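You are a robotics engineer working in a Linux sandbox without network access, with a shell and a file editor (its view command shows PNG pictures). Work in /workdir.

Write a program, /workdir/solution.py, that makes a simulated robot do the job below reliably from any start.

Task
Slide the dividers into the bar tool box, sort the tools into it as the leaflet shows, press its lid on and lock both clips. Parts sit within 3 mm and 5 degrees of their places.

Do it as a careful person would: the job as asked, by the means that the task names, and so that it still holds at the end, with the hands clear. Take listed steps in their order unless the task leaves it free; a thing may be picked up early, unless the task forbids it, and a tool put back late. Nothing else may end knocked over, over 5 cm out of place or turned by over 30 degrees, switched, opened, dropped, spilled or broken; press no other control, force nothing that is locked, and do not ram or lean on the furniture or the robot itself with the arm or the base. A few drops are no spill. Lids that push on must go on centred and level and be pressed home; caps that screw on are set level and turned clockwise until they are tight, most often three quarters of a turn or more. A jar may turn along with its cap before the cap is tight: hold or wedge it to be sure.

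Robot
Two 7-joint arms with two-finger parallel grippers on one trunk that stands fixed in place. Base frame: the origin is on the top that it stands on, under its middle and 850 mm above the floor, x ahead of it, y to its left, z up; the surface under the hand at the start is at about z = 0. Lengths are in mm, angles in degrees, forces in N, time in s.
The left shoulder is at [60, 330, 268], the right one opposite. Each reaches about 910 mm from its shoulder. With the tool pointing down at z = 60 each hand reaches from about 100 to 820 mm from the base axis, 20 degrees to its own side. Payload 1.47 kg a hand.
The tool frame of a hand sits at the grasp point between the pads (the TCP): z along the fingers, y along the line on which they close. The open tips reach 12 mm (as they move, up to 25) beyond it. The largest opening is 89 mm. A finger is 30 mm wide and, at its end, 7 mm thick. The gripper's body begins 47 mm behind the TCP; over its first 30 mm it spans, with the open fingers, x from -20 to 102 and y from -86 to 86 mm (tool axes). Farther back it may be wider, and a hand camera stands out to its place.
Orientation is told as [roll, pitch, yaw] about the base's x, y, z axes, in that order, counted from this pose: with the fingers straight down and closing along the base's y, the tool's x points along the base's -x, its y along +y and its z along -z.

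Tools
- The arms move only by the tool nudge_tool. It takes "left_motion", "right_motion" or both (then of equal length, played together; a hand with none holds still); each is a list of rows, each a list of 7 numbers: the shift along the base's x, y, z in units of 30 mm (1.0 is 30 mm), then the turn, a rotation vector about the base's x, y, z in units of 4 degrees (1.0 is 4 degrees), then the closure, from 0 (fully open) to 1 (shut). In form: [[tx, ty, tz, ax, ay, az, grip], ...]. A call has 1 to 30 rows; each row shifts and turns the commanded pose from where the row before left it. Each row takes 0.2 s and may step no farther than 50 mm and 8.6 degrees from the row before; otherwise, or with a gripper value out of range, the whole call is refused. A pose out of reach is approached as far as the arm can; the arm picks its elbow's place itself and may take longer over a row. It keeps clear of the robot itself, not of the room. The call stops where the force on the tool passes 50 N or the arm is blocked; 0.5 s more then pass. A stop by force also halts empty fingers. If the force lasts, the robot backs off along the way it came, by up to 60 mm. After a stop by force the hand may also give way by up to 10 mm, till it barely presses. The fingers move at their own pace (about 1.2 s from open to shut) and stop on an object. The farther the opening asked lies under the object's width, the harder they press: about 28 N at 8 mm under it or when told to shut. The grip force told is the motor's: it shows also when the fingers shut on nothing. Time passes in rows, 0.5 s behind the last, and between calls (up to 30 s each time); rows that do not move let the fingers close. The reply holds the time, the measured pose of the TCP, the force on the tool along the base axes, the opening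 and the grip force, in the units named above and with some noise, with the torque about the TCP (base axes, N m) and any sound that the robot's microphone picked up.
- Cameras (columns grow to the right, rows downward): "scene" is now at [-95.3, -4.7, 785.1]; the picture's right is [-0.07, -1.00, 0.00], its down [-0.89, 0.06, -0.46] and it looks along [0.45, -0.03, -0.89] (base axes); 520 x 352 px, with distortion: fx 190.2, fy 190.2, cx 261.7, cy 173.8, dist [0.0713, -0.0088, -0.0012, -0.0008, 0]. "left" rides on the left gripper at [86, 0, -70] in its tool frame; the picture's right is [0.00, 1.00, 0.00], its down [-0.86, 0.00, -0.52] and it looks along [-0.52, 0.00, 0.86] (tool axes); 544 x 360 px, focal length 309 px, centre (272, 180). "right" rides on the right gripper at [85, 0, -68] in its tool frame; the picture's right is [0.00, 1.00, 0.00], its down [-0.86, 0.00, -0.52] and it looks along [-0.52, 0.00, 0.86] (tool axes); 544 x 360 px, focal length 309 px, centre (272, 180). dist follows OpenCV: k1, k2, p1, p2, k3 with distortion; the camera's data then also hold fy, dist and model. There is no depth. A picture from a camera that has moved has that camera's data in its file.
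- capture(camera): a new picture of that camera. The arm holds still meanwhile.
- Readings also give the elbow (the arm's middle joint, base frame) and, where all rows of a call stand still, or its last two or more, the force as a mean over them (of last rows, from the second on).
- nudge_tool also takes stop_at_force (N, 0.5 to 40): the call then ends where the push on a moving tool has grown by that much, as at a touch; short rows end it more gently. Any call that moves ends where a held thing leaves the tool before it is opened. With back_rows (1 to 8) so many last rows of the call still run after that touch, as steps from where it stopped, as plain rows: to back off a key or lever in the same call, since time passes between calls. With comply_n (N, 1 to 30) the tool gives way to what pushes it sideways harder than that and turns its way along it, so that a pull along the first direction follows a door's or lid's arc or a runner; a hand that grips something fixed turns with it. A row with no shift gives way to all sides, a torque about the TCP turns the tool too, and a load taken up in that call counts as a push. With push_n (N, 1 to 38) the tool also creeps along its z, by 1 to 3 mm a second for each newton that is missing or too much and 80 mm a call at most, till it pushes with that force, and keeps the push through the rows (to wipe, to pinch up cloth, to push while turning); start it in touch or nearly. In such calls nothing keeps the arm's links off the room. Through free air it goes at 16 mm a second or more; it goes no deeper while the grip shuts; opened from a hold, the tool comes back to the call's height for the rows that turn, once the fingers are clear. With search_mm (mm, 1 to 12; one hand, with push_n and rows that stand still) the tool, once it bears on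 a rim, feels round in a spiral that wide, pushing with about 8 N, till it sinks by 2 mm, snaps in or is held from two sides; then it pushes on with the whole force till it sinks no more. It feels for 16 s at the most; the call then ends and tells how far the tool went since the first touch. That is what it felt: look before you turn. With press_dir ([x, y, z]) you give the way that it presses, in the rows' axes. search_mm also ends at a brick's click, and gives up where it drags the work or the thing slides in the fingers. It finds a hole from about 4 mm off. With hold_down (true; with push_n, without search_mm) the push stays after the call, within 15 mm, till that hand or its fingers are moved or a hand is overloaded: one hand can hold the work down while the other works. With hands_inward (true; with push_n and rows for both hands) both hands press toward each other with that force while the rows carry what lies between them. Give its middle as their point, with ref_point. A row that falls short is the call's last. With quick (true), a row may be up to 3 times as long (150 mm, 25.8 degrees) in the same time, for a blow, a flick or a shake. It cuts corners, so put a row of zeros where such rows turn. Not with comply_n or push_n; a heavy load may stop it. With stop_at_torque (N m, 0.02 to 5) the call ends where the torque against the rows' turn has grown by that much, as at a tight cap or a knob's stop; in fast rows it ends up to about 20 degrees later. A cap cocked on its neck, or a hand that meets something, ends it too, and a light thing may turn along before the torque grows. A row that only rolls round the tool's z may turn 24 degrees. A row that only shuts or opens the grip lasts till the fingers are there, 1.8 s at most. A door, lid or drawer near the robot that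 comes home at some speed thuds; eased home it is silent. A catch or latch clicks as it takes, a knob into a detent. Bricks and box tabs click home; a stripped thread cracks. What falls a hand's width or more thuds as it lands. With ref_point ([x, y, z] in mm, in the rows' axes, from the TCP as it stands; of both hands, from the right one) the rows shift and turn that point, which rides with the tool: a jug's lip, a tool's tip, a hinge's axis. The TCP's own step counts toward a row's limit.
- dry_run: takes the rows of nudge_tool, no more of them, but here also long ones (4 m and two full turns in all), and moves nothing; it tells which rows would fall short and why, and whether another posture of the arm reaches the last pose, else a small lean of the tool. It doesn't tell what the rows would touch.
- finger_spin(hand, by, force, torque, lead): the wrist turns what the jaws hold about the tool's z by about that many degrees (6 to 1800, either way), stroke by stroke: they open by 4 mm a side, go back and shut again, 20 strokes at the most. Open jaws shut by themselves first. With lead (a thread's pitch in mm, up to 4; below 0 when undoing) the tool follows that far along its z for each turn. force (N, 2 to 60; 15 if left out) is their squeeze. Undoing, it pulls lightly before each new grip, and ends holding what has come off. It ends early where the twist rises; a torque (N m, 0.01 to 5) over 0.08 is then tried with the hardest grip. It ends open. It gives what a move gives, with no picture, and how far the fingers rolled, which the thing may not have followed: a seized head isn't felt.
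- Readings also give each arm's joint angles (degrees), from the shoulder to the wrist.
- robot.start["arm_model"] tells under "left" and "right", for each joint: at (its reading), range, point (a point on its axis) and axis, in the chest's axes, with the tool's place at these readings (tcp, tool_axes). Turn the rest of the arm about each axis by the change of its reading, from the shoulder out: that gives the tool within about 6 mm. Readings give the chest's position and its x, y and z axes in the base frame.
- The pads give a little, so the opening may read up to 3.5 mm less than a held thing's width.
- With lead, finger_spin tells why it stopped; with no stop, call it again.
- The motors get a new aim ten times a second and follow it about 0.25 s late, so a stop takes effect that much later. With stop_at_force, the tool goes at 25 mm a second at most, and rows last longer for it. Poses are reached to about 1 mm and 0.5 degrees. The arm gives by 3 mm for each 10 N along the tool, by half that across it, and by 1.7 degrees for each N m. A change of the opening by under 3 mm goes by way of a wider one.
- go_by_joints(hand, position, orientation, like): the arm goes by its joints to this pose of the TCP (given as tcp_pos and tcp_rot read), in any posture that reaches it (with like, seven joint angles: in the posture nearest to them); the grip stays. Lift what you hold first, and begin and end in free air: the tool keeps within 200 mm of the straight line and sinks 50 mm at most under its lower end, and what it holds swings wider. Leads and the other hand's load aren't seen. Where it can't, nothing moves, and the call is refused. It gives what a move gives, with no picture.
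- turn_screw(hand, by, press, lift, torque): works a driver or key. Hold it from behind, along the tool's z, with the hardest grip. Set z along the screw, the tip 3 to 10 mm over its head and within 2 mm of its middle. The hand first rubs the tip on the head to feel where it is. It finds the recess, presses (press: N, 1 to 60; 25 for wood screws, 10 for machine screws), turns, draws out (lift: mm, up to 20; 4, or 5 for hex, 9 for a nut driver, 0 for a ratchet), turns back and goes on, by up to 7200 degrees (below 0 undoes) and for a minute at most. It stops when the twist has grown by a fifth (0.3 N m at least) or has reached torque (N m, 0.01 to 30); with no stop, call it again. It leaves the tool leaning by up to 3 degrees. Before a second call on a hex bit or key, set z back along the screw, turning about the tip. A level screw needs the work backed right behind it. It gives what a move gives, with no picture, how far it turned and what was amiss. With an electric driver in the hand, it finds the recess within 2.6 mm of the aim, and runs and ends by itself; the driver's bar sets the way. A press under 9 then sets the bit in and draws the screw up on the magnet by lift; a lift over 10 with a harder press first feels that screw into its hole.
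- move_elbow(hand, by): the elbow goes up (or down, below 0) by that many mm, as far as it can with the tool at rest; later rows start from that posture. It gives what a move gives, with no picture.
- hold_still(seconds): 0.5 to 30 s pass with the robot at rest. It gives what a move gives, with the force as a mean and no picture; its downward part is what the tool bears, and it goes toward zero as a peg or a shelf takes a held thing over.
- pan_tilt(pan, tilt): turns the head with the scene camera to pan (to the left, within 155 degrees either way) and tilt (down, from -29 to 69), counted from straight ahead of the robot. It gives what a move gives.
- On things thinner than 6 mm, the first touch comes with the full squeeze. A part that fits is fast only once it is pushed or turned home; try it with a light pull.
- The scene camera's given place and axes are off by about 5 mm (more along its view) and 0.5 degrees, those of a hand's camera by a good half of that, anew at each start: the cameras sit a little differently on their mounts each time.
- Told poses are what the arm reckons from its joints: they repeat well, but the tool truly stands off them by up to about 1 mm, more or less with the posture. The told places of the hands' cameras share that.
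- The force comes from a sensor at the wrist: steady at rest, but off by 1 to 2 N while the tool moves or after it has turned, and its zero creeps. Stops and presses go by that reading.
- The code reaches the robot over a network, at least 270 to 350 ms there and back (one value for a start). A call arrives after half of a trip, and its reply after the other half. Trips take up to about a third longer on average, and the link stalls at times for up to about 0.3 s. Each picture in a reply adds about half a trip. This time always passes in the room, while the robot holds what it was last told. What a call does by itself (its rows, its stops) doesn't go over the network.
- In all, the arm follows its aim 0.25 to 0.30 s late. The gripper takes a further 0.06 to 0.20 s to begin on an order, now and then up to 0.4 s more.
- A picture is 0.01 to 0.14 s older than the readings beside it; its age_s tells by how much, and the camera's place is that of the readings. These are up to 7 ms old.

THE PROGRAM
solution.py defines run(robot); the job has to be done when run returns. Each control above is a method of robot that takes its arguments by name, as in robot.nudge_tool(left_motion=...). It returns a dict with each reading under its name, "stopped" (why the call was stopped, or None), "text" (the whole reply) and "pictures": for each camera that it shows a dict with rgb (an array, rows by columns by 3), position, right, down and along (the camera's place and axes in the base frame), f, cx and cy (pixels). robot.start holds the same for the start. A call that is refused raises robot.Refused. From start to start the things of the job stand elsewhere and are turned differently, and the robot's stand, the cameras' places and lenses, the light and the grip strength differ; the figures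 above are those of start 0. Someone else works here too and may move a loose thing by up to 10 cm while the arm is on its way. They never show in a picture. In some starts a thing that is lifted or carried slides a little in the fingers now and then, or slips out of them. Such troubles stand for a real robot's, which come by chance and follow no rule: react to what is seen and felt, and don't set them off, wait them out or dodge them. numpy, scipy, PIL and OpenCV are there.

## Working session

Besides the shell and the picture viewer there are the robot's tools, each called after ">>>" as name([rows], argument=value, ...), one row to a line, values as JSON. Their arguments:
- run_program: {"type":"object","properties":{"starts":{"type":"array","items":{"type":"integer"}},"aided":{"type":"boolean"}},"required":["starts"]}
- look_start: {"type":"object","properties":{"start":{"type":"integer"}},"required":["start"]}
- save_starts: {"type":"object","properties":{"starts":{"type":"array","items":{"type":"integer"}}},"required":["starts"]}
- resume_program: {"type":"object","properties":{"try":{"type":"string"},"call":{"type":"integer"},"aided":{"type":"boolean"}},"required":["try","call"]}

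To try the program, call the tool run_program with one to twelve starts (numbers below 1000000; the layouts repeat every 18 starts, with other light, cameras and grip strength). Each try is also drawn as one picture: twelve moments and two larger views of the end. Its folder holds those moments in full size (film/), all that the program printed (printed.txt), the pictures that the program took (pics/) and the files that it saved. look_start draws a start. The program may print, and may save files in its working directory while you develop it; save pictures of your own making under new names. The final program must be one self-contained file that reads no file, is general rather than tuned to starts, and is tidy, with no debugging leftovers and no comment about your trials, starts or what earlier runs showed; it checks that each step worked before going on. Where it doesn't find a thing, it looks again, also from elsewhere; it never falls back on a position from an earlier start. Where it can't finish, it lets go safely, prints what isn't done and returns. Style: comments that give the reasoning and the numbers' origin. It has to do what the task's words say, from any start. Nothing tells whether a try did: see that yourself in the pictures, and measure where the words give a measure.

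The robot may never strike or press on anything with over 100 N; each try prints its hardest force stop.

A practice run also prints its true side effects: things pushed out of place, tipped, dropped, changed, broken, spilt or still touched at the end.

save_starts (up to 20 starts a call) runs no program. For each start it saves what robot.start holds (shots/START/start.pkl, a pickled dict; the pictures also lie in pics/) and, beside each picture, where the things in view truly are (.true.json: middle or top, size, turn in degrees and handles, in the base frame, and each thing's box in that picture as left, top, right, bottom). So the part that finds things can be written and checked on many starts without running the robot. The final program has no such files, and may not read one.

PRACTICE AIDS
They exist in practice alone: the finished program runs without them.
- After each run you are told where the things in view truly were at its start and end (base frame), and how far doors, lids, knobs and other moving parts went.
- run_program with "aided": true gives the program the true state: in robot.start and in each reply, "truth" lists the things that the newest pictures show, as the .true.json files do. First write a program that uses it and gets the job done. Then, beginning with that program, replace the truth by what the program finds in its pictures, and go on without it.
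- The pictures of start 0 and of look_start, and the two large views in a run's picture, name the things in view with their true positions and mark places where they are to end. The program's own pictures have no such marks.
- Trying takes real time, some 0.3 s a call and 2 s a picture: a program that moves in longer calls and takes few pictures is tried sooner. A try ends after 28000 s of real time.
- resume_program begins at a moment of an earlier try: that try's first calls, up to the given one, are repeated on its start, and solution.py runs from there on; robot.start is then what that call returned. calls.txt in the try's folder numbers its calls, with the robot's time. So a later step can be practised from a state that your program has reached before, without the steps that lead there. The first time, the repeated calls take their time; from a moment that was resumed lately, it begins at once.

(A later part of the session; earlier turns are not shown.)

```bash
cd /workdir/dev; cat p0_head.py p1_arm.py
```

```text
"""Pack the bar tool box as its leaflet shows, press the lid on and lock both clips.

Lengths are in mm, angles in degrees, forces in N.  A pose is a 4 x 4 matrix.  The box's own
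frame has its origin on the table under the box's middle, x along the long side and y toward
the back, that is away from the label, as in the leaflet's view from above.
"""
import collections
import contextlib
import itertools

import cv2
import numpy as np
from scipy.spatial.transform import Rotation


class Trouble(Exception):
    """A step has not worked; the text says what was seen or felt."""


class Lost(Trouble):
    """The thing that was carried is no longer between the fingers."""


class Missing(Trouble):
    """A thing has been sought everywhere in vain."""


class NoWay(Trouble):
    """The arm cannot get to a pose with room to spare."""


# ---------------------------------------------------------------------------------------------
# Poses
# ---------------------------------------------------------------------------------------------

UP = np.array([0.0, 0.0, 1.0])
FINGERS_DOWN = np.diag([-1.0, 1.0, -1.0])       # the tool's axes at roll = pitch = yaw = 0


def rot(axis, angle):
    """Turn about x, y or z (axis 0, 1, 2); an array of angles gives an array of matrices."""
    angle = np.radians(np.asarray(angle, float))
    i, j = (axis + 1) % 3, (axis + 2) % 3
    out = np.zeros(angle.shape + (3, 3))
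    out[..., axis, axis] = 1
    out[..., i, i] = out[..., j, j] = np.cos(angle)
    out[..., j, i] = np.sin(angle)
    out[..., i, j] = -np.sin(angle)
    return out


def pose(at=(0, 0, 0), axes=None, roll=0.0, pitch=0.0, yaw=0.0):
    out = np.eye(4)
    out[:3, :3] = rot(2, yaw) @ rot(1, pitch) @ rot(0, roll) if axes is None else axes
    out[:3, 3] = at
    return out


def tool_pose(at, yaw=0.0, pitch=0.0, roll=0.0):
    return pose(at, rot(2, yaw) @ rot(1, pitch) @ rot(0, roll) @ FINGERS_DOWN)


def inverse(frame):
    return pose(-frame[:3, 3] @ frame[:3, :3], frame[:3, :3].T)


def apply(frame, points):
    return np.asarray(points, float) @ frame[:3, :3].T + frame[:3, 3]


def shifted(frame, by):
    return pose(frame[:3, 3] + by, frame[:3, :3])


def raised(frame, by):
    return shifted(frame, UP * by)


def backed(tool, by):
    return tool @ pose(-UP * by)


def at_height(frame, z):
    return raised(frame, z - frame[2, 3])


def turn_of(vector):
    return Rotation.from_rotvec(vector, degrees=True).as_matrix()


def difference(start, end):
    """The shift and the rotation vector, in base axes, that lead from one pose to another."""
    turn = Rotation.from_matrix(end[:3, :3] @ start[:3, :3].T)
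    return end[:3, 3] - start[:3, 3], turn.as_rotvec(degrees=True)


def heading(vector):
    return float(np.degrees(np.arctan2(vector[1], vector[0])))


def angle_between(a, b):
    return float(np.degrees(np.arccos(np.clip(np.dot(a, b), -1, 1))))


def wrap(angle, period=360.0):
    return (angle + period / 2) % period - period / 2


def length(vectors):
    return np.linalg.norm(vectors, axis=-1)


def unit(vectors):
    return vectors / np.maximum(length(vectors), 1e-9)[..., None]


# ---------------------------------------------------------------------------------------------
# The room, as far as the arms have to keep clear of it
# ---------------------------------------------------------------------------------------------

def block(x, y, top, half_x=0.0, half_y=0.0, radius=0.0, yaw=0.0, foot=-100.0):
    """An upright block with rounded corners; with a radius alone it is a cylinder."""
    return [x, y, np.cos(np.radians(yaw)), np.sin(np.radians(yaw)), half_x, half_y, radius,
            foot, top]


def blocks_in(frame, parts):
    """Blocks (x, y, top, half_x, half_y) that are given in the frame of an upright thing."""
    return [block(*apply(frame, part[:3]), *part[3:], yaw=heading(frame[:, 0])) for part in parts]


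class Room:
    """Named groups of blocks above the table."""

    def __init__(self):
        # The robot's own camera mast: a round foot, a plate and a pole that leans backward.
        pole = [block(-0.13 * (z - 100), 0, z + 45, radius=26, foot=z - 45)
                for z in range(140, 800, 90)]
        self.groups = {'mast': [block(0, 0, 90, radius=48), block(-19, 0, 108, 91, 25, foot=85),
                                block(-95, 0, 860, radius=70, foot=720)] + pole}
        self.ground = [block(0, 0, 0, radius=3000)]     # the table and what is nearly as low

    def gaps(self, balls, ignore=(), extra=()):
        """Distance from each ball (x, y, z, radius) to the nearest block."""
        rows = [b for name, group in self.groups.items() if name not in ignore for b in group]
        return self.gaps_to(balls, rows + list(extra))

    @staticmethod
    def gaps_to(balls, blocks):
        x, y, cos, sin, half_x, half_y, radius, foot, top = np.array(blocks).T
        dx, dy, z = balls[..., :1] - x, balls[..., 1:2] - y, balls[..., 2:3]
        along, across = abs(dx * cos + dy * sin) - half_x, abs(dy * cos - dx * sin) - half_y
        side = (np.hypot(np.maximum(along, 0), np.maximum(across, 0))
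                + np.minimum(np.maximum(along, across), 0) - radius)
        over = np.maximum(z - top, foot - z)
        gap = (np.hypot(np.maximum(side, 0), np.maximum(over, 0))
               + np.minimum(np.maximum(side, over), 0))
        return gap.min(-1) - balls[..., 3]


# ---------------------------------------------------------------------------------------------
# The arms
# ---------------------------------------------------------------------------------------------

WIDEST = 89.0
# The links with all joints at zero, worked out from robot.start["arm_model"].
UPPER_ARM = np.array([52.5, 0.0, 293.05])
FOREARM = np.array([-77.5, 0.0, 342.55])
WRIST_TO_TCP = np.array([-76.0, 0.0, 246.9])
TOOL_ON_FLANGE = np.diag([-1.0, -1.0, 1.0])
ELBOW = 2                                       # its row in Arm.links()
TALLEST_LOOSE_THING = 115.0                     # the standing whisk, wherever it may be moved
PARKED = np.array([-50.0, -38, 0, 120, 0, 98, 0])       # folded to its own side, hand 410 high


def tip_reach(width):
    """How far the tips stand beyond the TCP: the fingers swing on links 54.7 long."""
    return np.sqrt(54.7 ** 2 - (width / 2 - 9) ** 2) - 29.3


def hand_balls(width):
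    """The hand as balls in the tool's frame, measured in pictures from the other hand."""
    tip, half = tip_reach(width), width / 2
    side = [(x, half + 3.5, tip - up, 3.5) for x in (-12, 0, 12) for up in (3.5, 14, 25, 36)]
    side += [(x, half + 8, tip - up, 5.5) for x in (-4, 4) for up in (15, 24, 33)]
    side += [(x, half + out, tip - up, 7) for x in (-8, 8)
             for out, up in ((10, 45), (18, 54), (27, 62))]
    side += [(0, 46 + 0.72 * half, -43 - 0.45 * half, 9), (0, 38 + 0.86 * half, tip - 66, 8)]
    side += [(0, y, z, r) for z, r in ((-67, 21), (-90, 27), (-118, 34)) for y in (10, 53 - r)]
    middle = [(-39, 0, -88, 19), (-39, 0, -108, 19),            # the box on the hand's back
              (88, 0, -72, 21), (62, 0, -92, 10),               # the camera and its stalk
              (0, 0, -160, 42), (0, 0, -200, 44)]
    return np.array(side + [(x, -y, z, r) for x, y, z, r in side] + middle, float)


def place_balls(frames, balls):
    """Balls given in a frame, in base axes; frames may be an array of poses."""
    middle = balls[:, :3] @ np.swapaxes(frames[..., :3, :3], -1, -2) + frames[..., None, :3, 3]
    return np.concatenate([middle, np.broadcast_to(balls[:, 3:], middle.shape[:-1] + (1,))], -1)


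def ball_gap(some, others):
    apart = length(some[..., :, None, :3] - others[..., None, :, :3])
    return (apart - some[..., :, None, 3] - others[..., None, :, 3]).min((-1, -2))


class Arm:
    """One arm: its readings, its postures and its moves."""

    def __init__(self, robot, name, room):
        self.robot, self.name, self.room = robot, name, room
        model = robot.start['arm_model'][name]
        self.side = 1 if name == 'left' else -1
        self.shoulder = np.add(model['point'][0], robot.start['chest position'])
        self.limits = np.array(model['range']).T
        # The left arm counts its four rolling joints the other way round.
        self.signs = np.array([-self.side, 1] * 3 + [-self.side])
        self.other = None
        self.closure = 0.0
        self.heard = ''             # sounds since this was last cleared
        self.load = None            # what the hand carries, as balls in the tool's frame
        self.read(robot.start)
        self.aim = self.pose        # the commanded pose, from which the next rows count
        self.idle = self.force      # the force sensor's zero, which creeps by up to 12 N
        self.camera = inverse(self.pose) @ View(robot.start['pictures'][name]).told
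        self.trail = []             # the last postures: they lead back out of a tight spot
        self.mount = np.eye(4)      # from the camera's told pose to its true one

    def read(self, reply):
        roll, pitch, yaw = reply[self.name + '_tcp_rot']
        self.pose = tool_pose(reply[self.name + '_tcp_pos'], yaw, pitch, roll)
        self.joints = np.array(reply[self.name + '_joint angles'], float)
        self.width = reply[self.name + '_width']
        self.squeeze = reply[self.name + '_finger_force']
        self.force = np.array(reply[self.name + '_ft_force'])

    def take(self, reply):
        width = self.width
        self.read(reply)
        self.other.read(reply)
        self.heard += ' '.join(line for line in reply['text'].split('\n') if 'heard' in line)
        fell_short = 'out of reach' in reply['text']
        if reply['stopped'] or fell_short:
            self.aim = self.pose
        # Fingers that have lost their thing run on freely to the opening that was asked for.
        empty = self.squeeze < 2 or self.width < (1 - self.closure) * WIDEST + 1.2
        if self.load is not None and (empty or 'left the tool' in reply['text']):
            self.let_go(width + 6)
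            raise Lost(f'it slipped out of the {self.name} hand')
        if fell_short:
            raise NoWay(f'the {self.name} arm fell short')
        return reply

    # Kinematics

    def links(self, joints):
        """The arm as balls from the upper arm to the wrist, and the tool's pose."""
        q = np.asarray(joints) * self.signs
        upper = rot(2, q[..., 0]) @ rot(1, q[..., 1]) @ rot(2, q[..., 2])
        fore = upper @ rot(1, q[..., 3])
        last = fore @ rot(2, q[..., 4]) @ rot(1, q[..., 5])
        elbow = self.shoulder + upper @ UPPER_ARM
        wrist = elbow + fore @ FOREARM
        middles = [self.shoulder + upper @ (UP * z) for z in (100, 200)] + [elbow]
        middles += [elbow + fore @ np.array([-77.5, 0, z]) for z in (60, 130, 200, 270)]
        middles += [wrist, wrist + last @ np.array([-70.0, 0, 10])]
        radii = np.array([70, 65, 85, 65, 55, 55, 60, 65, 52.0])[:, None]
        middles = np.stack(middles, -2)
        balls = np.concatenate([middles, np.broadcast_to(radii, middles.shape[:-1] + (1,))], -1)
        tool = np.tile(np.eye(4), q.shape[:-1] + (1, 1))
        tool[..., :3, :3] = last @ rot(2, q[..., 6]) @ TOOL_ON_FLANGE
        tool[..., :3, 3] = wrist + last @ WRIST_TO_TCP
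        return balls, tool

    def postures(self, goal):
        """All postures that reach a pose, solved in closed form for each angle of joint 7."""
        q7 = np.arange(-172.0, 173, 2)
        last = goal[:3, :3] @ TOOL_ON_FLANGE @ rot(2, -q7)
        span = goal[:3, 3] - last @ WRIST_TO_TCP - self.shoulder
        a, b = length(UPPER_ARM), length(FOREARM)
        found = []
        with np.errstate(invalid='ignore', divide='ignore'):
            q4 = np.degrees(np.arccos(((span ** 2).sum(1) - a * a - b * b) / (2 * a * b))
                            + np.arctan2(*UPPER_ARM[::2]) - np.arctan2(*FOREARM[::2]))
            in_fore = rot(1, -q4) @ UPPER_ARM + FOREARM
            in_last = np.einsum('nji,nj->ni', last, span)
            first = np.degrees(np.arcsin(-in_last[:, 1] / in_fore[:, 0]))
            for q5, sign in itertools.product((first, wrap(180 - first)), (1, -1)):
                q6 = np.degrees(np.arctan2(in_fore[:, 0] * np.cos(np.radians(q5)), in_fore[:, 2])
                                - np.arctan2(in_last[:, 0], in_last[:, 2]))
                upper = last @ rot(1, -q6) @ rot(2, -q5) @ rot(1, -q4)
                q1 = np.degrees(np.arctan2(sign * upper[:, 1, 2], sign * upper[:, 0, 2]))
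                q2 = sign * np.degrees(np.arccos(np.clip(upper[:, 2, 2], -1, 1)))
                q3 = np.degrees(np.arctan2(sign * upper[:, 2, 1], -sign * upper[:, 2, 0]))
                # With the upper arm upright, joints 1 and 3 do the same: then joint 1 does it all.
                both = np.degrees(np.arctan2(upper[:, 1, 0], upper[:, 0, 0]))
                q1, q2, q3 = np.where(abs(q2) < 2.2, np.outer((1, 0, 0), both), (q1, q2, q3))
                found.append(np.stack([q1, q2, q3, q4, q5, wrap(q6), q7], 1))
        found = np.vstack(found) * self.signs
        # Upper arm and forearm are never rolled over: getting there would swing the hand widely.
        plain = (abs(found[:, [0, 2, 4]]) < (125, 100, 125)).all(1)
        return found[plain & (self.margin(found) > 2)]

    def margin(self, joints):
        return np.minimum(joints - self.limits[0], self.limits[1] - joints).min(-1)

    def body(self, joints=None):
        balls, tool = self.links(self.joints if joints is None else joints)
        return np.vstack([balls, place_balls(tool, hand_balls(self.width))])

    def column(self):
        return [block(*self.shoulder[:2], top, radius=radius, foot=foot)
                for foot, top, radius in ((0, 12, 64), (0, 170, 50), (170, 330, 75))]

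    def columns(self):
        return self.column() + self.other.column()

    def link_gap(self, balls):
        """Least distance of the links to the room, the table and the two arms' columns."""
        outer = balls[..., ELBOW + 3:, :]
        return np.minimum.reduce([self.room.gaps(balls[..., :ELBOW + 3, :]).min(-1),
                                  self.room.gaps(outer, extra=self.columns()).min(-1),
                                  (balls[..., 2] - balls[..., 3]).min(-1)])

    def hand_gap(self, frames, width, ignore=(), load=None):
        """Least distance of the hand, and of its load, to the room."""
        balls = hand_balls(width) if load is None else np.vstack([hand_balls(width), load])
        balls = place_balls(frames, balls)
        # Heights are known much better than places, so a little room above the ground will do.
        return np.minimum(self.room.gaps(balls, ignore, self.columns()),
                          12 * Room.gaps_to(balls, self.room.ground)).min(-1)

    def plan(self, path, other_joints=PARKED):
        """(cost, posture at path[0]) from which the arm best follows a path of nearby poses."""
        other = self.other.body(other_joints)
        first = self.postures(path[0])
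        hands = place_balls(np.array(path), hand_balls(WIDEST))
        # The robot lets a hand come no nearer than about 60 to the other arm's column.
        to_column = Room.gaps_to(hands, self.other.column()).min()
        if not len(first) or to_column < 58:
            return np.inf, None
        first = joints = first[np.argsort(self.strain(first))[:90:3]]
        worst = np.zeros(len(first))
        for index, goal in enumerate(path):
            if index:
                options = self.postures(goal)
                if not len(options):
                    return np.inf, None
                steps = length(joints[:, None] - options)
                joints = options[steps.argmin(1)]
                worst = np.where(steps.min(1) > 90, np.inf, worst)
            balls = self.links(joints)[0]
            apart = np.minimum(ball_gap(balls, other), ball_gap(hands[index], other))
            gap = np.minimum(self.link_gap(balls), apart - 10)
            # Nor does it let the wrist come nearer than about 45 to its own.
            folded = Room.gaps_to(balls[:, -2:], self.column()).min(-1)
            cost = self.strain(joints) + np.maximum(50 - gap, 0) / 12 + np.maximum(60 - folded, 0) / 2
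            worst = np.maximum(worst, np.where(gap < 8, np.inf, cost))
        return worst.min() + max(85 - to_column, 0) / 5, first[worst.argmin()]

    def strain(self, joints):
        """Small with the elbow on top, the joints far from their stops and the arm bent."""
        return ((joints[..., 2] / 60) ** 2 + (joints[..., 4] / 80) ** 2
                + (joints[..., 6] / 250) ** 2 + (np.maximum(25 - self.margin(joints), 0) / 10) ** 2
                + (np.maximum(60 - joints[..., 3], 0) / 15) ** 2
                + (np.maximum(joints[..., 0] - 55, 0) / 25) ** 2
                + (np.minimum(joints[..., 5] - 15, 0) / 40) ** 2)

    def spare(self, joints, ease):
        """The room that postures have beyond what is wanted, a column for each kind of obstacle.

        The robot itself refuses moves that come too near its own parts, so these margins may
        be eased without danger.
        """
        balls, tools = self.links(joints)
        hand = place_balls(tools, hand_balls(self.width)[::3])
        lowest = hand if self.load is None else place_balls(tools, self.load)
        return np.stack([
            self.link_gap(balls) - 25,
            self.hand_gap(tools, self.width, load=self.load) - 25,
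            (lowest[..., 2] - lowest[..., 3]).min(-1) - TALLEST_LOOSE_THING,
            Room.gaps_to(hand, self.room.groups['mast']).min(-1) - 45 + ease,
            Room.gaps_to(hand, self.other.column()).min(-1) - 70 + ease,
            ball_gap(np.concatenate([balls, hand], -2), self.other.body()) - 60 + ease,
            ball_gap(hand, balls[..., :ELBOW + 1, :]) - 65 + ease], -1)

    def outward(self, point):
        """The yaw that puts the camera on the side away from the shoulder: joint 7 is then 0."""
        return heading(np.asarray(point)[:2] - self.shoulder[:2]) + 180

    def downward(self):
        """The way to press so as to bear straight down.  A loaded arm also yields away from its
        shoulder, by 4 mm at 16 N, and would drag the box along."""
        return unit(-UP - 0.38 * unit((self.pose[:3, 3] - self.shoulder) * (1, 1, 0)))

    def stops(self, joints, ease):
        """Postures by way of which the arm might get to this one; more of them in a tight spot."""
        stops = []
        shifts = [(0, 0, 80), (0, 0, 160), (0, 0, 250), (110, 0, 30), (220, 0, 80),
                  (60, 110, 30), (60, -110, 30)]
        if ease:
            shifts += itertools.product((-30, 20), (-140, -60, 60, 140), (20, 90))
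        for shift, share in itertools.product(shifts, (0.5, 0.0, 1.0)):
            like = self.joints + share * (joints - self.joints)
            options = self.postures(shifted(self.links(like)[1], shift))
            if len(options):
                stops.append(options[length(options - like).argmin()])
        for swing, q7 in itertools.product((35, 0, 60, -40), (self.joints[6], joints[6])):
            stops.append(np.array([swing, -35, 0, 122, 0, 93, q7]))     # folded, hand 360 high
        return np.array(stops + self.trail)

    def way(self, joints, refused, ease):
        """The shortest chain of clear, even runs of the joints that ends in this posture."""
        def clear(start, end):
            share = np.linspace(0, 1, int(abs(end - start).max() / 4) + 3)[:, None]
            spare = self.spare(start + share * (end - start), ease)
            # Ends that are themselves near something must not rule the run out.
            wanted = np.minimum(spare[0] + 40 * share, spare[-1] + 40 * share[::-1]) - 4
            return ((spare >= np.minimum(wanted, 0)).all()
                    and all(abs(leg - [start, end]).max() > 5 for leg in refused))

        if clear(self.joints, joints):
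            return [joints]
        stops, chains = self.stops(joints, ease), [[self.joints]]
        least = self.spare(np.array([self.joints, joints]), ease).min(0, initial=0)
        stops = stops[(self.spare(stops, ease) >= least).all(1)]
        for chain in chains:        # breadth first: the list grows while it is read
            reached = np.array([clear(chain[-1], stop) for stop in stops], bool)
            for stop in stops[reached]:
                if clear(stop, joints):
                    return chain[1:] + [stop, joints]
                chains.append(chain + [stop])
            stops = stops[~reached]
        return None

    # Moves

    def travel(self, goal, joints=None):
        """Go through free air by the joints."""
        if joints is None:
            cost, joints = self.plan([goal])
            if not np.isfinite(cost):
                raise NoWay(f'the {self.name} arm does not reach {goal[:3, 3].round()}')
        refused = []
        for _ in range(12):
            chain = self.way(joints, refused, 0) or self.way(joints, refused, 30)
            if chain is None:
                break
            try:
                for stop in chain:
                    began = self.joints
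                    self.swing(stop, goal if stop is joints else self.links(stop)[1])
                return
            except self.robot.Refused:
                refused += [np.array([start, stop]) for start in (began, self.joints)]
        raise NoWay(f'the {self.name} arm finds no clear way to {goal[:3, 3].round()}')

    def swing(self, joints, goal):
        """One even run of the joints, halved while it bulges more than go_by_joints allows."""
        track = self.links(np.linspace(self.joints, joints, 11))[1]
        points = track[:, :3, 3]
        bulge = length(points - np.linspace(points[0], points[-1], 11)).max()
        if bulge > 150 or points[:, 2].min() < min(points[0, 2], points[-1, 2]) - 35:
            self.swing((self.joints + joints) / 2, track[5])
        angles = Rotation.from_matrix(goal[:3, :3] @ FINGERS_DOWN).as_euler('xyz', degrees=True)
        reply = self.robot.go_by_joints(hand=self.name, position=goal[:3, 3].tolist(),
                                        orientation=angles.tolist(), like=joints.tolist())
        self.aim, self.trail = goal, [self.joints] + self.trail[:4]
        if self.take(reply)['stopped']:
            raise Trouble(reply['stopped'])
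        self.idle = self.force

    def rows(self, path, step):
        """Rows along a path of poses, each at most `step` mm and 8 degrees long."""
        rows = []
        for start, end in zip(path, path[1:]):
            shift, turn = difference(start, end)
            count = int(max(length(shift) / step, length(turn) / min(8, step))) + 1
            rows += [(shift / count / 30).tolist() + (turn / count / 4).tolist()
                     + [self.closure]] * count
        return rows

    def send(self, rows, **options):
        return self.take(self.robot.nudge_tool(**{self.name + '_motion': rows}, **options))

    def move(self, *path, step=30.0, **options):
        """Go along straight lines.  Returns False if a stop ended the move."""
        rows = self.rows((self.aim,) + path, step)
        self.aim = path[-1]
        for first in range(0, len(rows), 30):
            if self.send(rows[first:first + 30], **options)['stopped']:
                return False
        return True

    def steer(self, goal, step=30.0, **options):
        """Like move, but makes up for the present offset between the aim and the true pose."""
        shift, turn = difference(self.pose, goal)
        aim = pose(self.aim[:3, 3] + shift, turn_of(turn) @ self.aim[:3, :3])
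        return self.move(aim, step=step, **options)

    def feel(self, goal, force, step=5.0):
        """Go toward a pose until something resists; returns the distance that is left."""
        left = np.inf
        for _ in range(4):
            if self.steer(goal, step, stop_at_force=force):
                return 0.0
            # A thing that slides in the fingers jolts the wrist too, but not twice at one spot.
            before, left = left, length(difference(self.pose, goal)[0])
            if left < 5 or before - left < 1.5:
                break
        return left

    def press(self, force, direction, *path, wait=2.0, **options):
        """Bear on something with a force along a path or, with none, for some seconds."""
        rows = self.rows(path, 2.8) or [[0.0] * 6 + [self.closure]] * round(5 * wait)
        force = float(np.clip(force - self.idle @ direction, 1, 38))
        self.send(rows, push_n=force, press_dir=direction.tolist(), **options)
        self.aim = self.pose

    def grip(self, width, yielding=False):
        self.closure = float(np.clip(1 - width / WIDEST, 0, 1))
        if yielding:
            self.send([[0.0] * 6 + [self.closure]] * 12, comply_n=3)
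            self.aim = self.pose
        else:
            self.send([[0.0] * 6 + [self.closure]])

    def let_go(self, width):
        self.load = None
        self.grip(width)

    def park(self):
        if abs(self.joints - PARKED).max() > 10:
            self.travel(self.links(PARKED)[1], PARKED)

    # Looking

    def view(self):
        picture = self.robot.capture(camera=self.name)['pictures'][self.name]
        hidden = hand_balls(self.width)[:-6]
        if self.load is not None:
            hidden = np.vstack([hidden, self.load])
        return View(picture, self.mount, place_balls(self.pose, hidden))

    def look(self, target, distance, spins=range(0, 360, 30), tilts=(0, 15, 30, 45, 60)):
        """A picture of a point, from as straight above it as the room allows."""
        if self.load is None and self.width < WIDEST - 4:
            self.grip(WIDEST)
        self.other.park()
        for tilt in tilts:
            goals = np.array([pose(target, rot(2, toward) @ rot(1, tilt) @ rot(2, spin - toward))
                              @ pose(UP * distance, roll=180) @ inverse(self.camera)
                              for toward in (range(0, 360, 60) if tilt else [0]) for spin in spins])
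            options = []
            for goal in goals[self.hand_gap(goals, self.width, load=self.load) > 25]:
                cost, joints = self.plan([goal])
                if cost < 9:
                    options.append((cost + abs(joints - self.joints).max() / 100, goal, joints))
            for _, goal, joints in sorted(options, key=lambda option: option[0])[:3]:
                try:
                    self.travel(goal, joints)
                    return self.view()
                except NoWay:
                    continue
        raise NoWay(f'the {self.name} camera cannot be brought over {np.round(target)}')
```

```bash
cd /workdir/dev; cat p2_eye.py
```

```text
# ---------------------------------------------------------------------------------------------
# Seeing.  A thing is known by the outlines of a few convex pieces.  Most things are clear or
# white and the steel table glares, so only the direction of an edge counts, not its contrast.
# Pixels and directions in a picture are complex numbers: column + i row.
# ---------------------------------------------------------------------------------------------

# A cue tells what there is more of inside an outline than outside it: weights of red, green, blue.
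ANY = None
BLUE, GREEN, YELLOW = (-0.3, -0.3, 0.6), (-0.5, 0.8, -0.3), (0.3, 0.3, -0.6)
LIGHT, DARK, BROWN = (0.2, 0.2, 0.4), (-0.35, -0.35, -0.1), (0.35, 0.0, -0.65)

# `where` picks the points of the outline that count, if not all of them do.
Piece = collections.namedtuple('Piece', 'corners cue weight where', defaults=(ANY, 1.0, None))


def ring(radius, *heights):
    turn = np.exp(2j * np.pi * np.arange(24) / 24) * radius * 1.005
    return np.array([(p.real, p.imag, z) for p in turn for z in heights])


def slab(xs, ys, zs, bevel=0.0):
    """The corners of a cuboid; a single number stands for plus and minus that much."""
    spans = [(-s, s) if np.isscalar(s) else s for s in (xs, ys, zs)]
    corners = np.array(list(itertools.product(*spans)), float)
    inward = bevel * np.sign(np.round(corners.mean(0) - corners, 6))
    return np.unique(np.vstack([corners + inward * (1 - axis) for axis in np.eye(3)]), axis=0)


def sample(image, pixels):
    flat = pixels.astype(np.complex64).reshape(len(pixels), -1)
    values = cv2.remap(image, flat.real.copy(), flat.imag.copy(), cv2.INTER_LINEAR)
    return values.reshape(pixels.shape + image.shape[2:])


class View:
    """A picture and its camera; `mount` corrects the camera's told pose and may be improved."""

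    def __init__(self, picture, mount=np.eye(4), hidden=()):
        self.rgb = cv2.GaussianBlur(picture['rgb'].astype(np.float32), (0, 0), 0.8)
        axes = np.array([picture['right'], picture['down'], picture['along']]).T
        self.told = pose(picture['position'], Rotation.from_matrix(axes).as_matrix())
        self.mount = mount
        self.focal, self.centre = picture['f'], picture['cx'] - 0.5 + 1j * (picture['cy'] - 0.5)
        self.dist = picture.get('dist')
        # Most of any picture is plain, so the median slope is that of the grain.
        self.grain = max(float(np.median(length(self.rgb[:, 2:] - self.rgb[:, :-2]))) / 2, 0.8)
        self.open = np.pad(np.ones(np.subtract(self.rgb.shape[:2], 8), np.uint8), 4)
        for ball in hidden:
            at, size = self.project(ball[:3]), (ball[3] + 6) * self.scale(ball[:3])
            if abs(at) < 2000:
                cv2.circle(self.open, (int(at.real), int(at.imag)), int(size), 0, -1)

    def project(self, points, mount=None):
        local = apply(inverse(self.told @ (self.mount if mount is None else mount)), points)
        p = (local[..., 0] + 1j * local[..., 1]) / np.maximum(local[..., 2], 1)
        if self.dist is not None:
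            k1, k2, p1, p2, k3 = self.dist
            r2, skew = np.minimum(abs(p) ** 2, 2.5), p2 + 1j * p1
            p = p * (1 + r2 * (k1 + r2 * (k2 + r2 * k3))) + 2 * skew * r2 + np.conj(skew) * p * p
        return self.centre + self.focal * p

    def scale(self, point):
        """Pixels to the millimetre."""
        return self.focal / max((point - self.told[:3, 3]) @ self.told[:3, 2], 30)

    def shows(self, pixels):
        return sample(self.open, pixels) > 0

    def outline(self, piece, frame):
        """Points of a piece's outline that are in view, their pixels and outward directions."""
        pixels = self.project(apply(frame, piece.corners))
        start = cv2.convexHull(np.float32([pixels.real, pixels.imag]).T, returnPoints=False)[:, 0]
        end = np.roll(start, -1)
        sides = pixels[end] - pixels[start] + 1e-6
        counts = (24 / len(sides) + 48 * abs(sides) / abs(sides).sum()).astype(int)
        side = np.repeat(np.arange(len(sides)), counts)
        share = np.concatenate([np.arange(1, n + 1) / (n + 1) for n in counts])[:, None]
        points = piece.corners[start[side]] * (1 - share) + piece.corners[end[side]] * share
        pixels, outward = self.project(apply(frame, points)), -1j * sides[side] / abs(sides[side])
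        counted = piece.where(points) if piece.where else np.ones(len(points), bool)
        shown = self.shows(pixels) & counted
        return points[shown], pixels[shown], outward[shown], piece.weight / max(counted.sum(), 8)

    def slopes(self, cue, pixels, outward):
        """How steep the picture is across an outline, and from 0 to 1 how like an edge."""
        steps = outward[..., None] * np.array([-0.7 + 1j, -0.7 - 1j, 0.7 + 1j, 0.7 - 1j])
        a, b, c, d = np.moveaxis(sample(self.rgb, pixels[..., None] + steps), -2, 0)
        across, along = (a + b - c - d) / 2.8, (a + c - b - d) / 4
        across, along = [length(s) if cue is ANY else s @ cue for s in (across, along)]
        across = np.maximum(across, 0)
        return across, across ** 4 / (across ** 4 + (3 * along) ** 4 + (2 * self.grain) ** 4)

    def flow(self, cue, blur):
        """Each pixel's edge direction, shorter where it is faint; doubled if it has no sign."""
        image = self.rgb if cue is ANY else self.rgb @ np.float32(cue)
        dx, dy = (cv2.Sobel(image, -1, *order, scale=-1 / 8) for order in ((1, 0), (0, 1)))
        if cue is ANY:
            xx, xy, yy = (cv2.transform(a * b, np.ones((1, 3)))
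                          for a, b in ((dx, dx), (dx, dy), (dy, dy)))
            parts, faint = (xx - yy, 2 * xy, xx + yy), 4 * self.grain ** 2
        else:
            parts, faint = (dx, dy, cv2.magnitude(dx, dy)), self.grain
        x, y, size = (cv2.GaussianBlur(part, (0, 0), blur) for part in parts)
        return cv2.merge([x / (size + faint), y / (size + faint)])


def agreement(pieces, frame, views):
    """The share of a thing's outlines on which the pictures have a fitting edge."""
    found = shown = 0.0
    for view, piece in itertools.product(views, pieces):
        points, pixels, outward, weight = view.outline(piece, frame)
        if len(points):
            near = np.array([-1, 0, 1]) * max(0.7, 0.5 * view.scale(frame[:3, 3]))
            like = view.slopes(piece.cue, pixels[:, None] + outward[:, None] * near,
                               outward[:, None])[1]
            found += weight * like.max(1).sum()
            shown += weight * len(points)
    return found / max(shown, 0.35 * sum(piece.weight for piece in pieces))


def fit(pieces, frame, views, free=(0, 1, 5), mount=None, reaches=(4, 2.5, 1.5, 1.5)):
    """Draw a thing's outlines onto the nearest edges, looking so many mm to either side.

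    `free` lists what may change: shifts along (0 to 2) and turns about (3 to 5) the base's
    axes.  A `mount` that is given is improved too, in place.
    """
    def changed(values):
        change = np.zeros(12)
        change[unknown] = values
        return (pose(frame[:3, 3] + change[:3], turn_of(change[3:6]) @ frame[:3, :3]),
                None if mount is None else pose(change[6:9], turn_of(change[9:])))

    def misfit(values):
        moved, remount = changed(values)
        return np.concatenate([((view.project(apply(moved, points), remount) - edge) / outward).real
                               for view, points, edge, outward, _ in matches])

    unknown = list(free) + ([] if mount is None else list(range(6, 12)))
    # How far off the first guess may be; the last six are the scatter of the cameras' mounts.
    spread = np.array([3, 3, 3, 4, 4, 4, 2.5, 2.5, 5, 0.3, 0.3, 0.3])[unknown]
    values = np.zeros(len(unknown))
    if mount is not None:
        values[-6:] = np.concatenate(difference(np.eye(4), mount))
    for reach in reaches:
        matches = []
        for view in views:
            found = [nearest_edges(view, piece, changed(values)[0], reach) for piece in pieces]
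            if any(found):
                matches.append((view, *map(np.concatenate, zip(*filter(None, found)))))
        if not matches:
            break
        weight, off = np.concatenate([match[-1] for match in matches]), misfit(values)
        slope = np.array([misfit(values + step) - off for step in np.eye(len(values)) / 20]).T * 20
        for tolerance in np.array([1, 0.7, 0.5, 0.5]) * reach:
            pull = 40 * slope.T * weight / (1 + (off / tolerance) ** 2)
            step = -np.linalg.solve(pull @ slope + np.diag(spread ** -2.0),
                                    pull @ off + values / spread ** 2)
            values, off = values + step, off + slope @ step
        if mount is not None:
            mount[:] = changed(values)[1]
    return changed(values)[0]


def nearest_edges(view, piece, frame, reach):
    points, pixels, outward, weight = view.outline(piece, frame)
    if not len(points):
        return None
    steps = np.linspace(-1, 1, 21)
    reach = max(reach * view.scale(frame[:3, 3]), 2.0)
    steep, like = view.slopes(piece.cue, pixels[:, None] + outward[:, None] * reach * steps,
                              outward[:, None])
    before, middle, after = steep[:, :-2], steep[:, 1:-1], steep[:, 2:]
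    merit = (middle >= np.maximum(before, after)) * like[:, 1:-1]
    best = np.arange(len(points)), (merit * np.sqrt(middle) * (1.5 - steps[1:-1] ** 2)).argmax(1)
    peak = steps[1:-1][best[1]] + 0.05 * (after - before)[best] / np.maximum(
        (2 * middle - before - after)[best], 1e-3)
    return points, pixels + outward * reach * peak.clip(-1, 1), outward, weight * merit[best]


def search(pieces, start, views, radius, turns=(0,), count=1, step=3.0):
    """The likeliest poses of a thing, shifted level from `start` and turned by one of `turns`.

    The pictures' edges are laid onto the level of each piece's top, where those of the thing
    coincide, and the piece's plan is slid over them.
    """
    plans = [piece.corners @ start[:3, :3].T for piece in pieces]
    rim = int(max(length(plan[:, :2]).max() for plan in plans) / step) + 2
    nx, ny = (np.broadcast_to(radius, 2) // step).astype(int)
    grid = np.mgrid[-nx - rim:nx + rim + 1, -ny - rim:ny + rim + 1, 0:1][..., 0].transpose(1, 2, 0)
    layers = []
    for piece, plan in zip(pieces, plans):
        power = 2 if piece.cue is ANY else 1
        hull = cv2.convexHull(np.float32(plan[:, :2]))[:, 0] @ [1, 1j]
        top = np.mean([plan[abs(plan @ [1, 1j, 0] - corner) < 0.5, 2].max() for corner in hull])
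        level = grid * step + start[:3, 3] + UP * top
        total, seen = 0, 0
        for view in views:
            pixels = view.project(level)
            flow = view.flow(piece.cue, max(0.5 * step * view.focal / view.told[2, 3], 0.6))
            x_axis = np.gradient(pixels, axis=0) + 1j * np.gradient(pixels, axis=1)
            shown = view.shows(pixels)
            total += shown * (sample(flow, pixels) @ [1, -1j]) * (x_axis / abs(x_axis)) ** power
            seen += shown
        sides = np.roll(hull, -1) - hull
        marks = np.array([(corner + side * (k + 0.5) / n, -1j * side / abs(side))
                          for corner, side in zip(hull, sides)
                          for n in [1 + int(20 * abs(side) / abs(sides).sum())] for k in range(n)])
        if piece.where:
            points = [(p.real, p.imag, top) for p in marks[:, 0]]
            marks = marks[piece.where(points @ start[:3, :3])]
        edges = total / (seen + 0.3) * piece.weight / max(len(marks), 1)
        layers.append((np.float32(edges.real), np.float32(edges.imag), power, marks))
    best = np.full((2 * nx + 1, 2 * ny + 1), -np.inf, np.float32)
    best_turn = np.zeros_like(best)
    for turn in turns:
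        votes = np.zeros_like(best)
        for real, imag, power, marks in layers:
            for point, outward in marks * np.exp(1j * np.radians(turn)):
                i, j = rim + round(point.real / step), rim + round(point.imag / step)
                window, wanted = np.s_[i:i + 2 * nx + 1, j:j + 2 * ny + 1], complex(outward ** power)
                votes += real[window] * wanted.real + imag[window] * wanted.imag
        best_turn[votes > best] = turn
        best = np.maximum(best, votes)
    peaks = np.argwhere(best == cv2.dilate(best, np.ones((7, 7))))
    peaks = peaks[np.argsort(-best[tuple(peaks.T)])[:count]]
    return [pose(start[:3, 3] + step * np.array([i - nx, j - ny, 0]),
                 rot(2, best_turn[i, j]) @ start[:3, :3]) for i, j in peaks]
```

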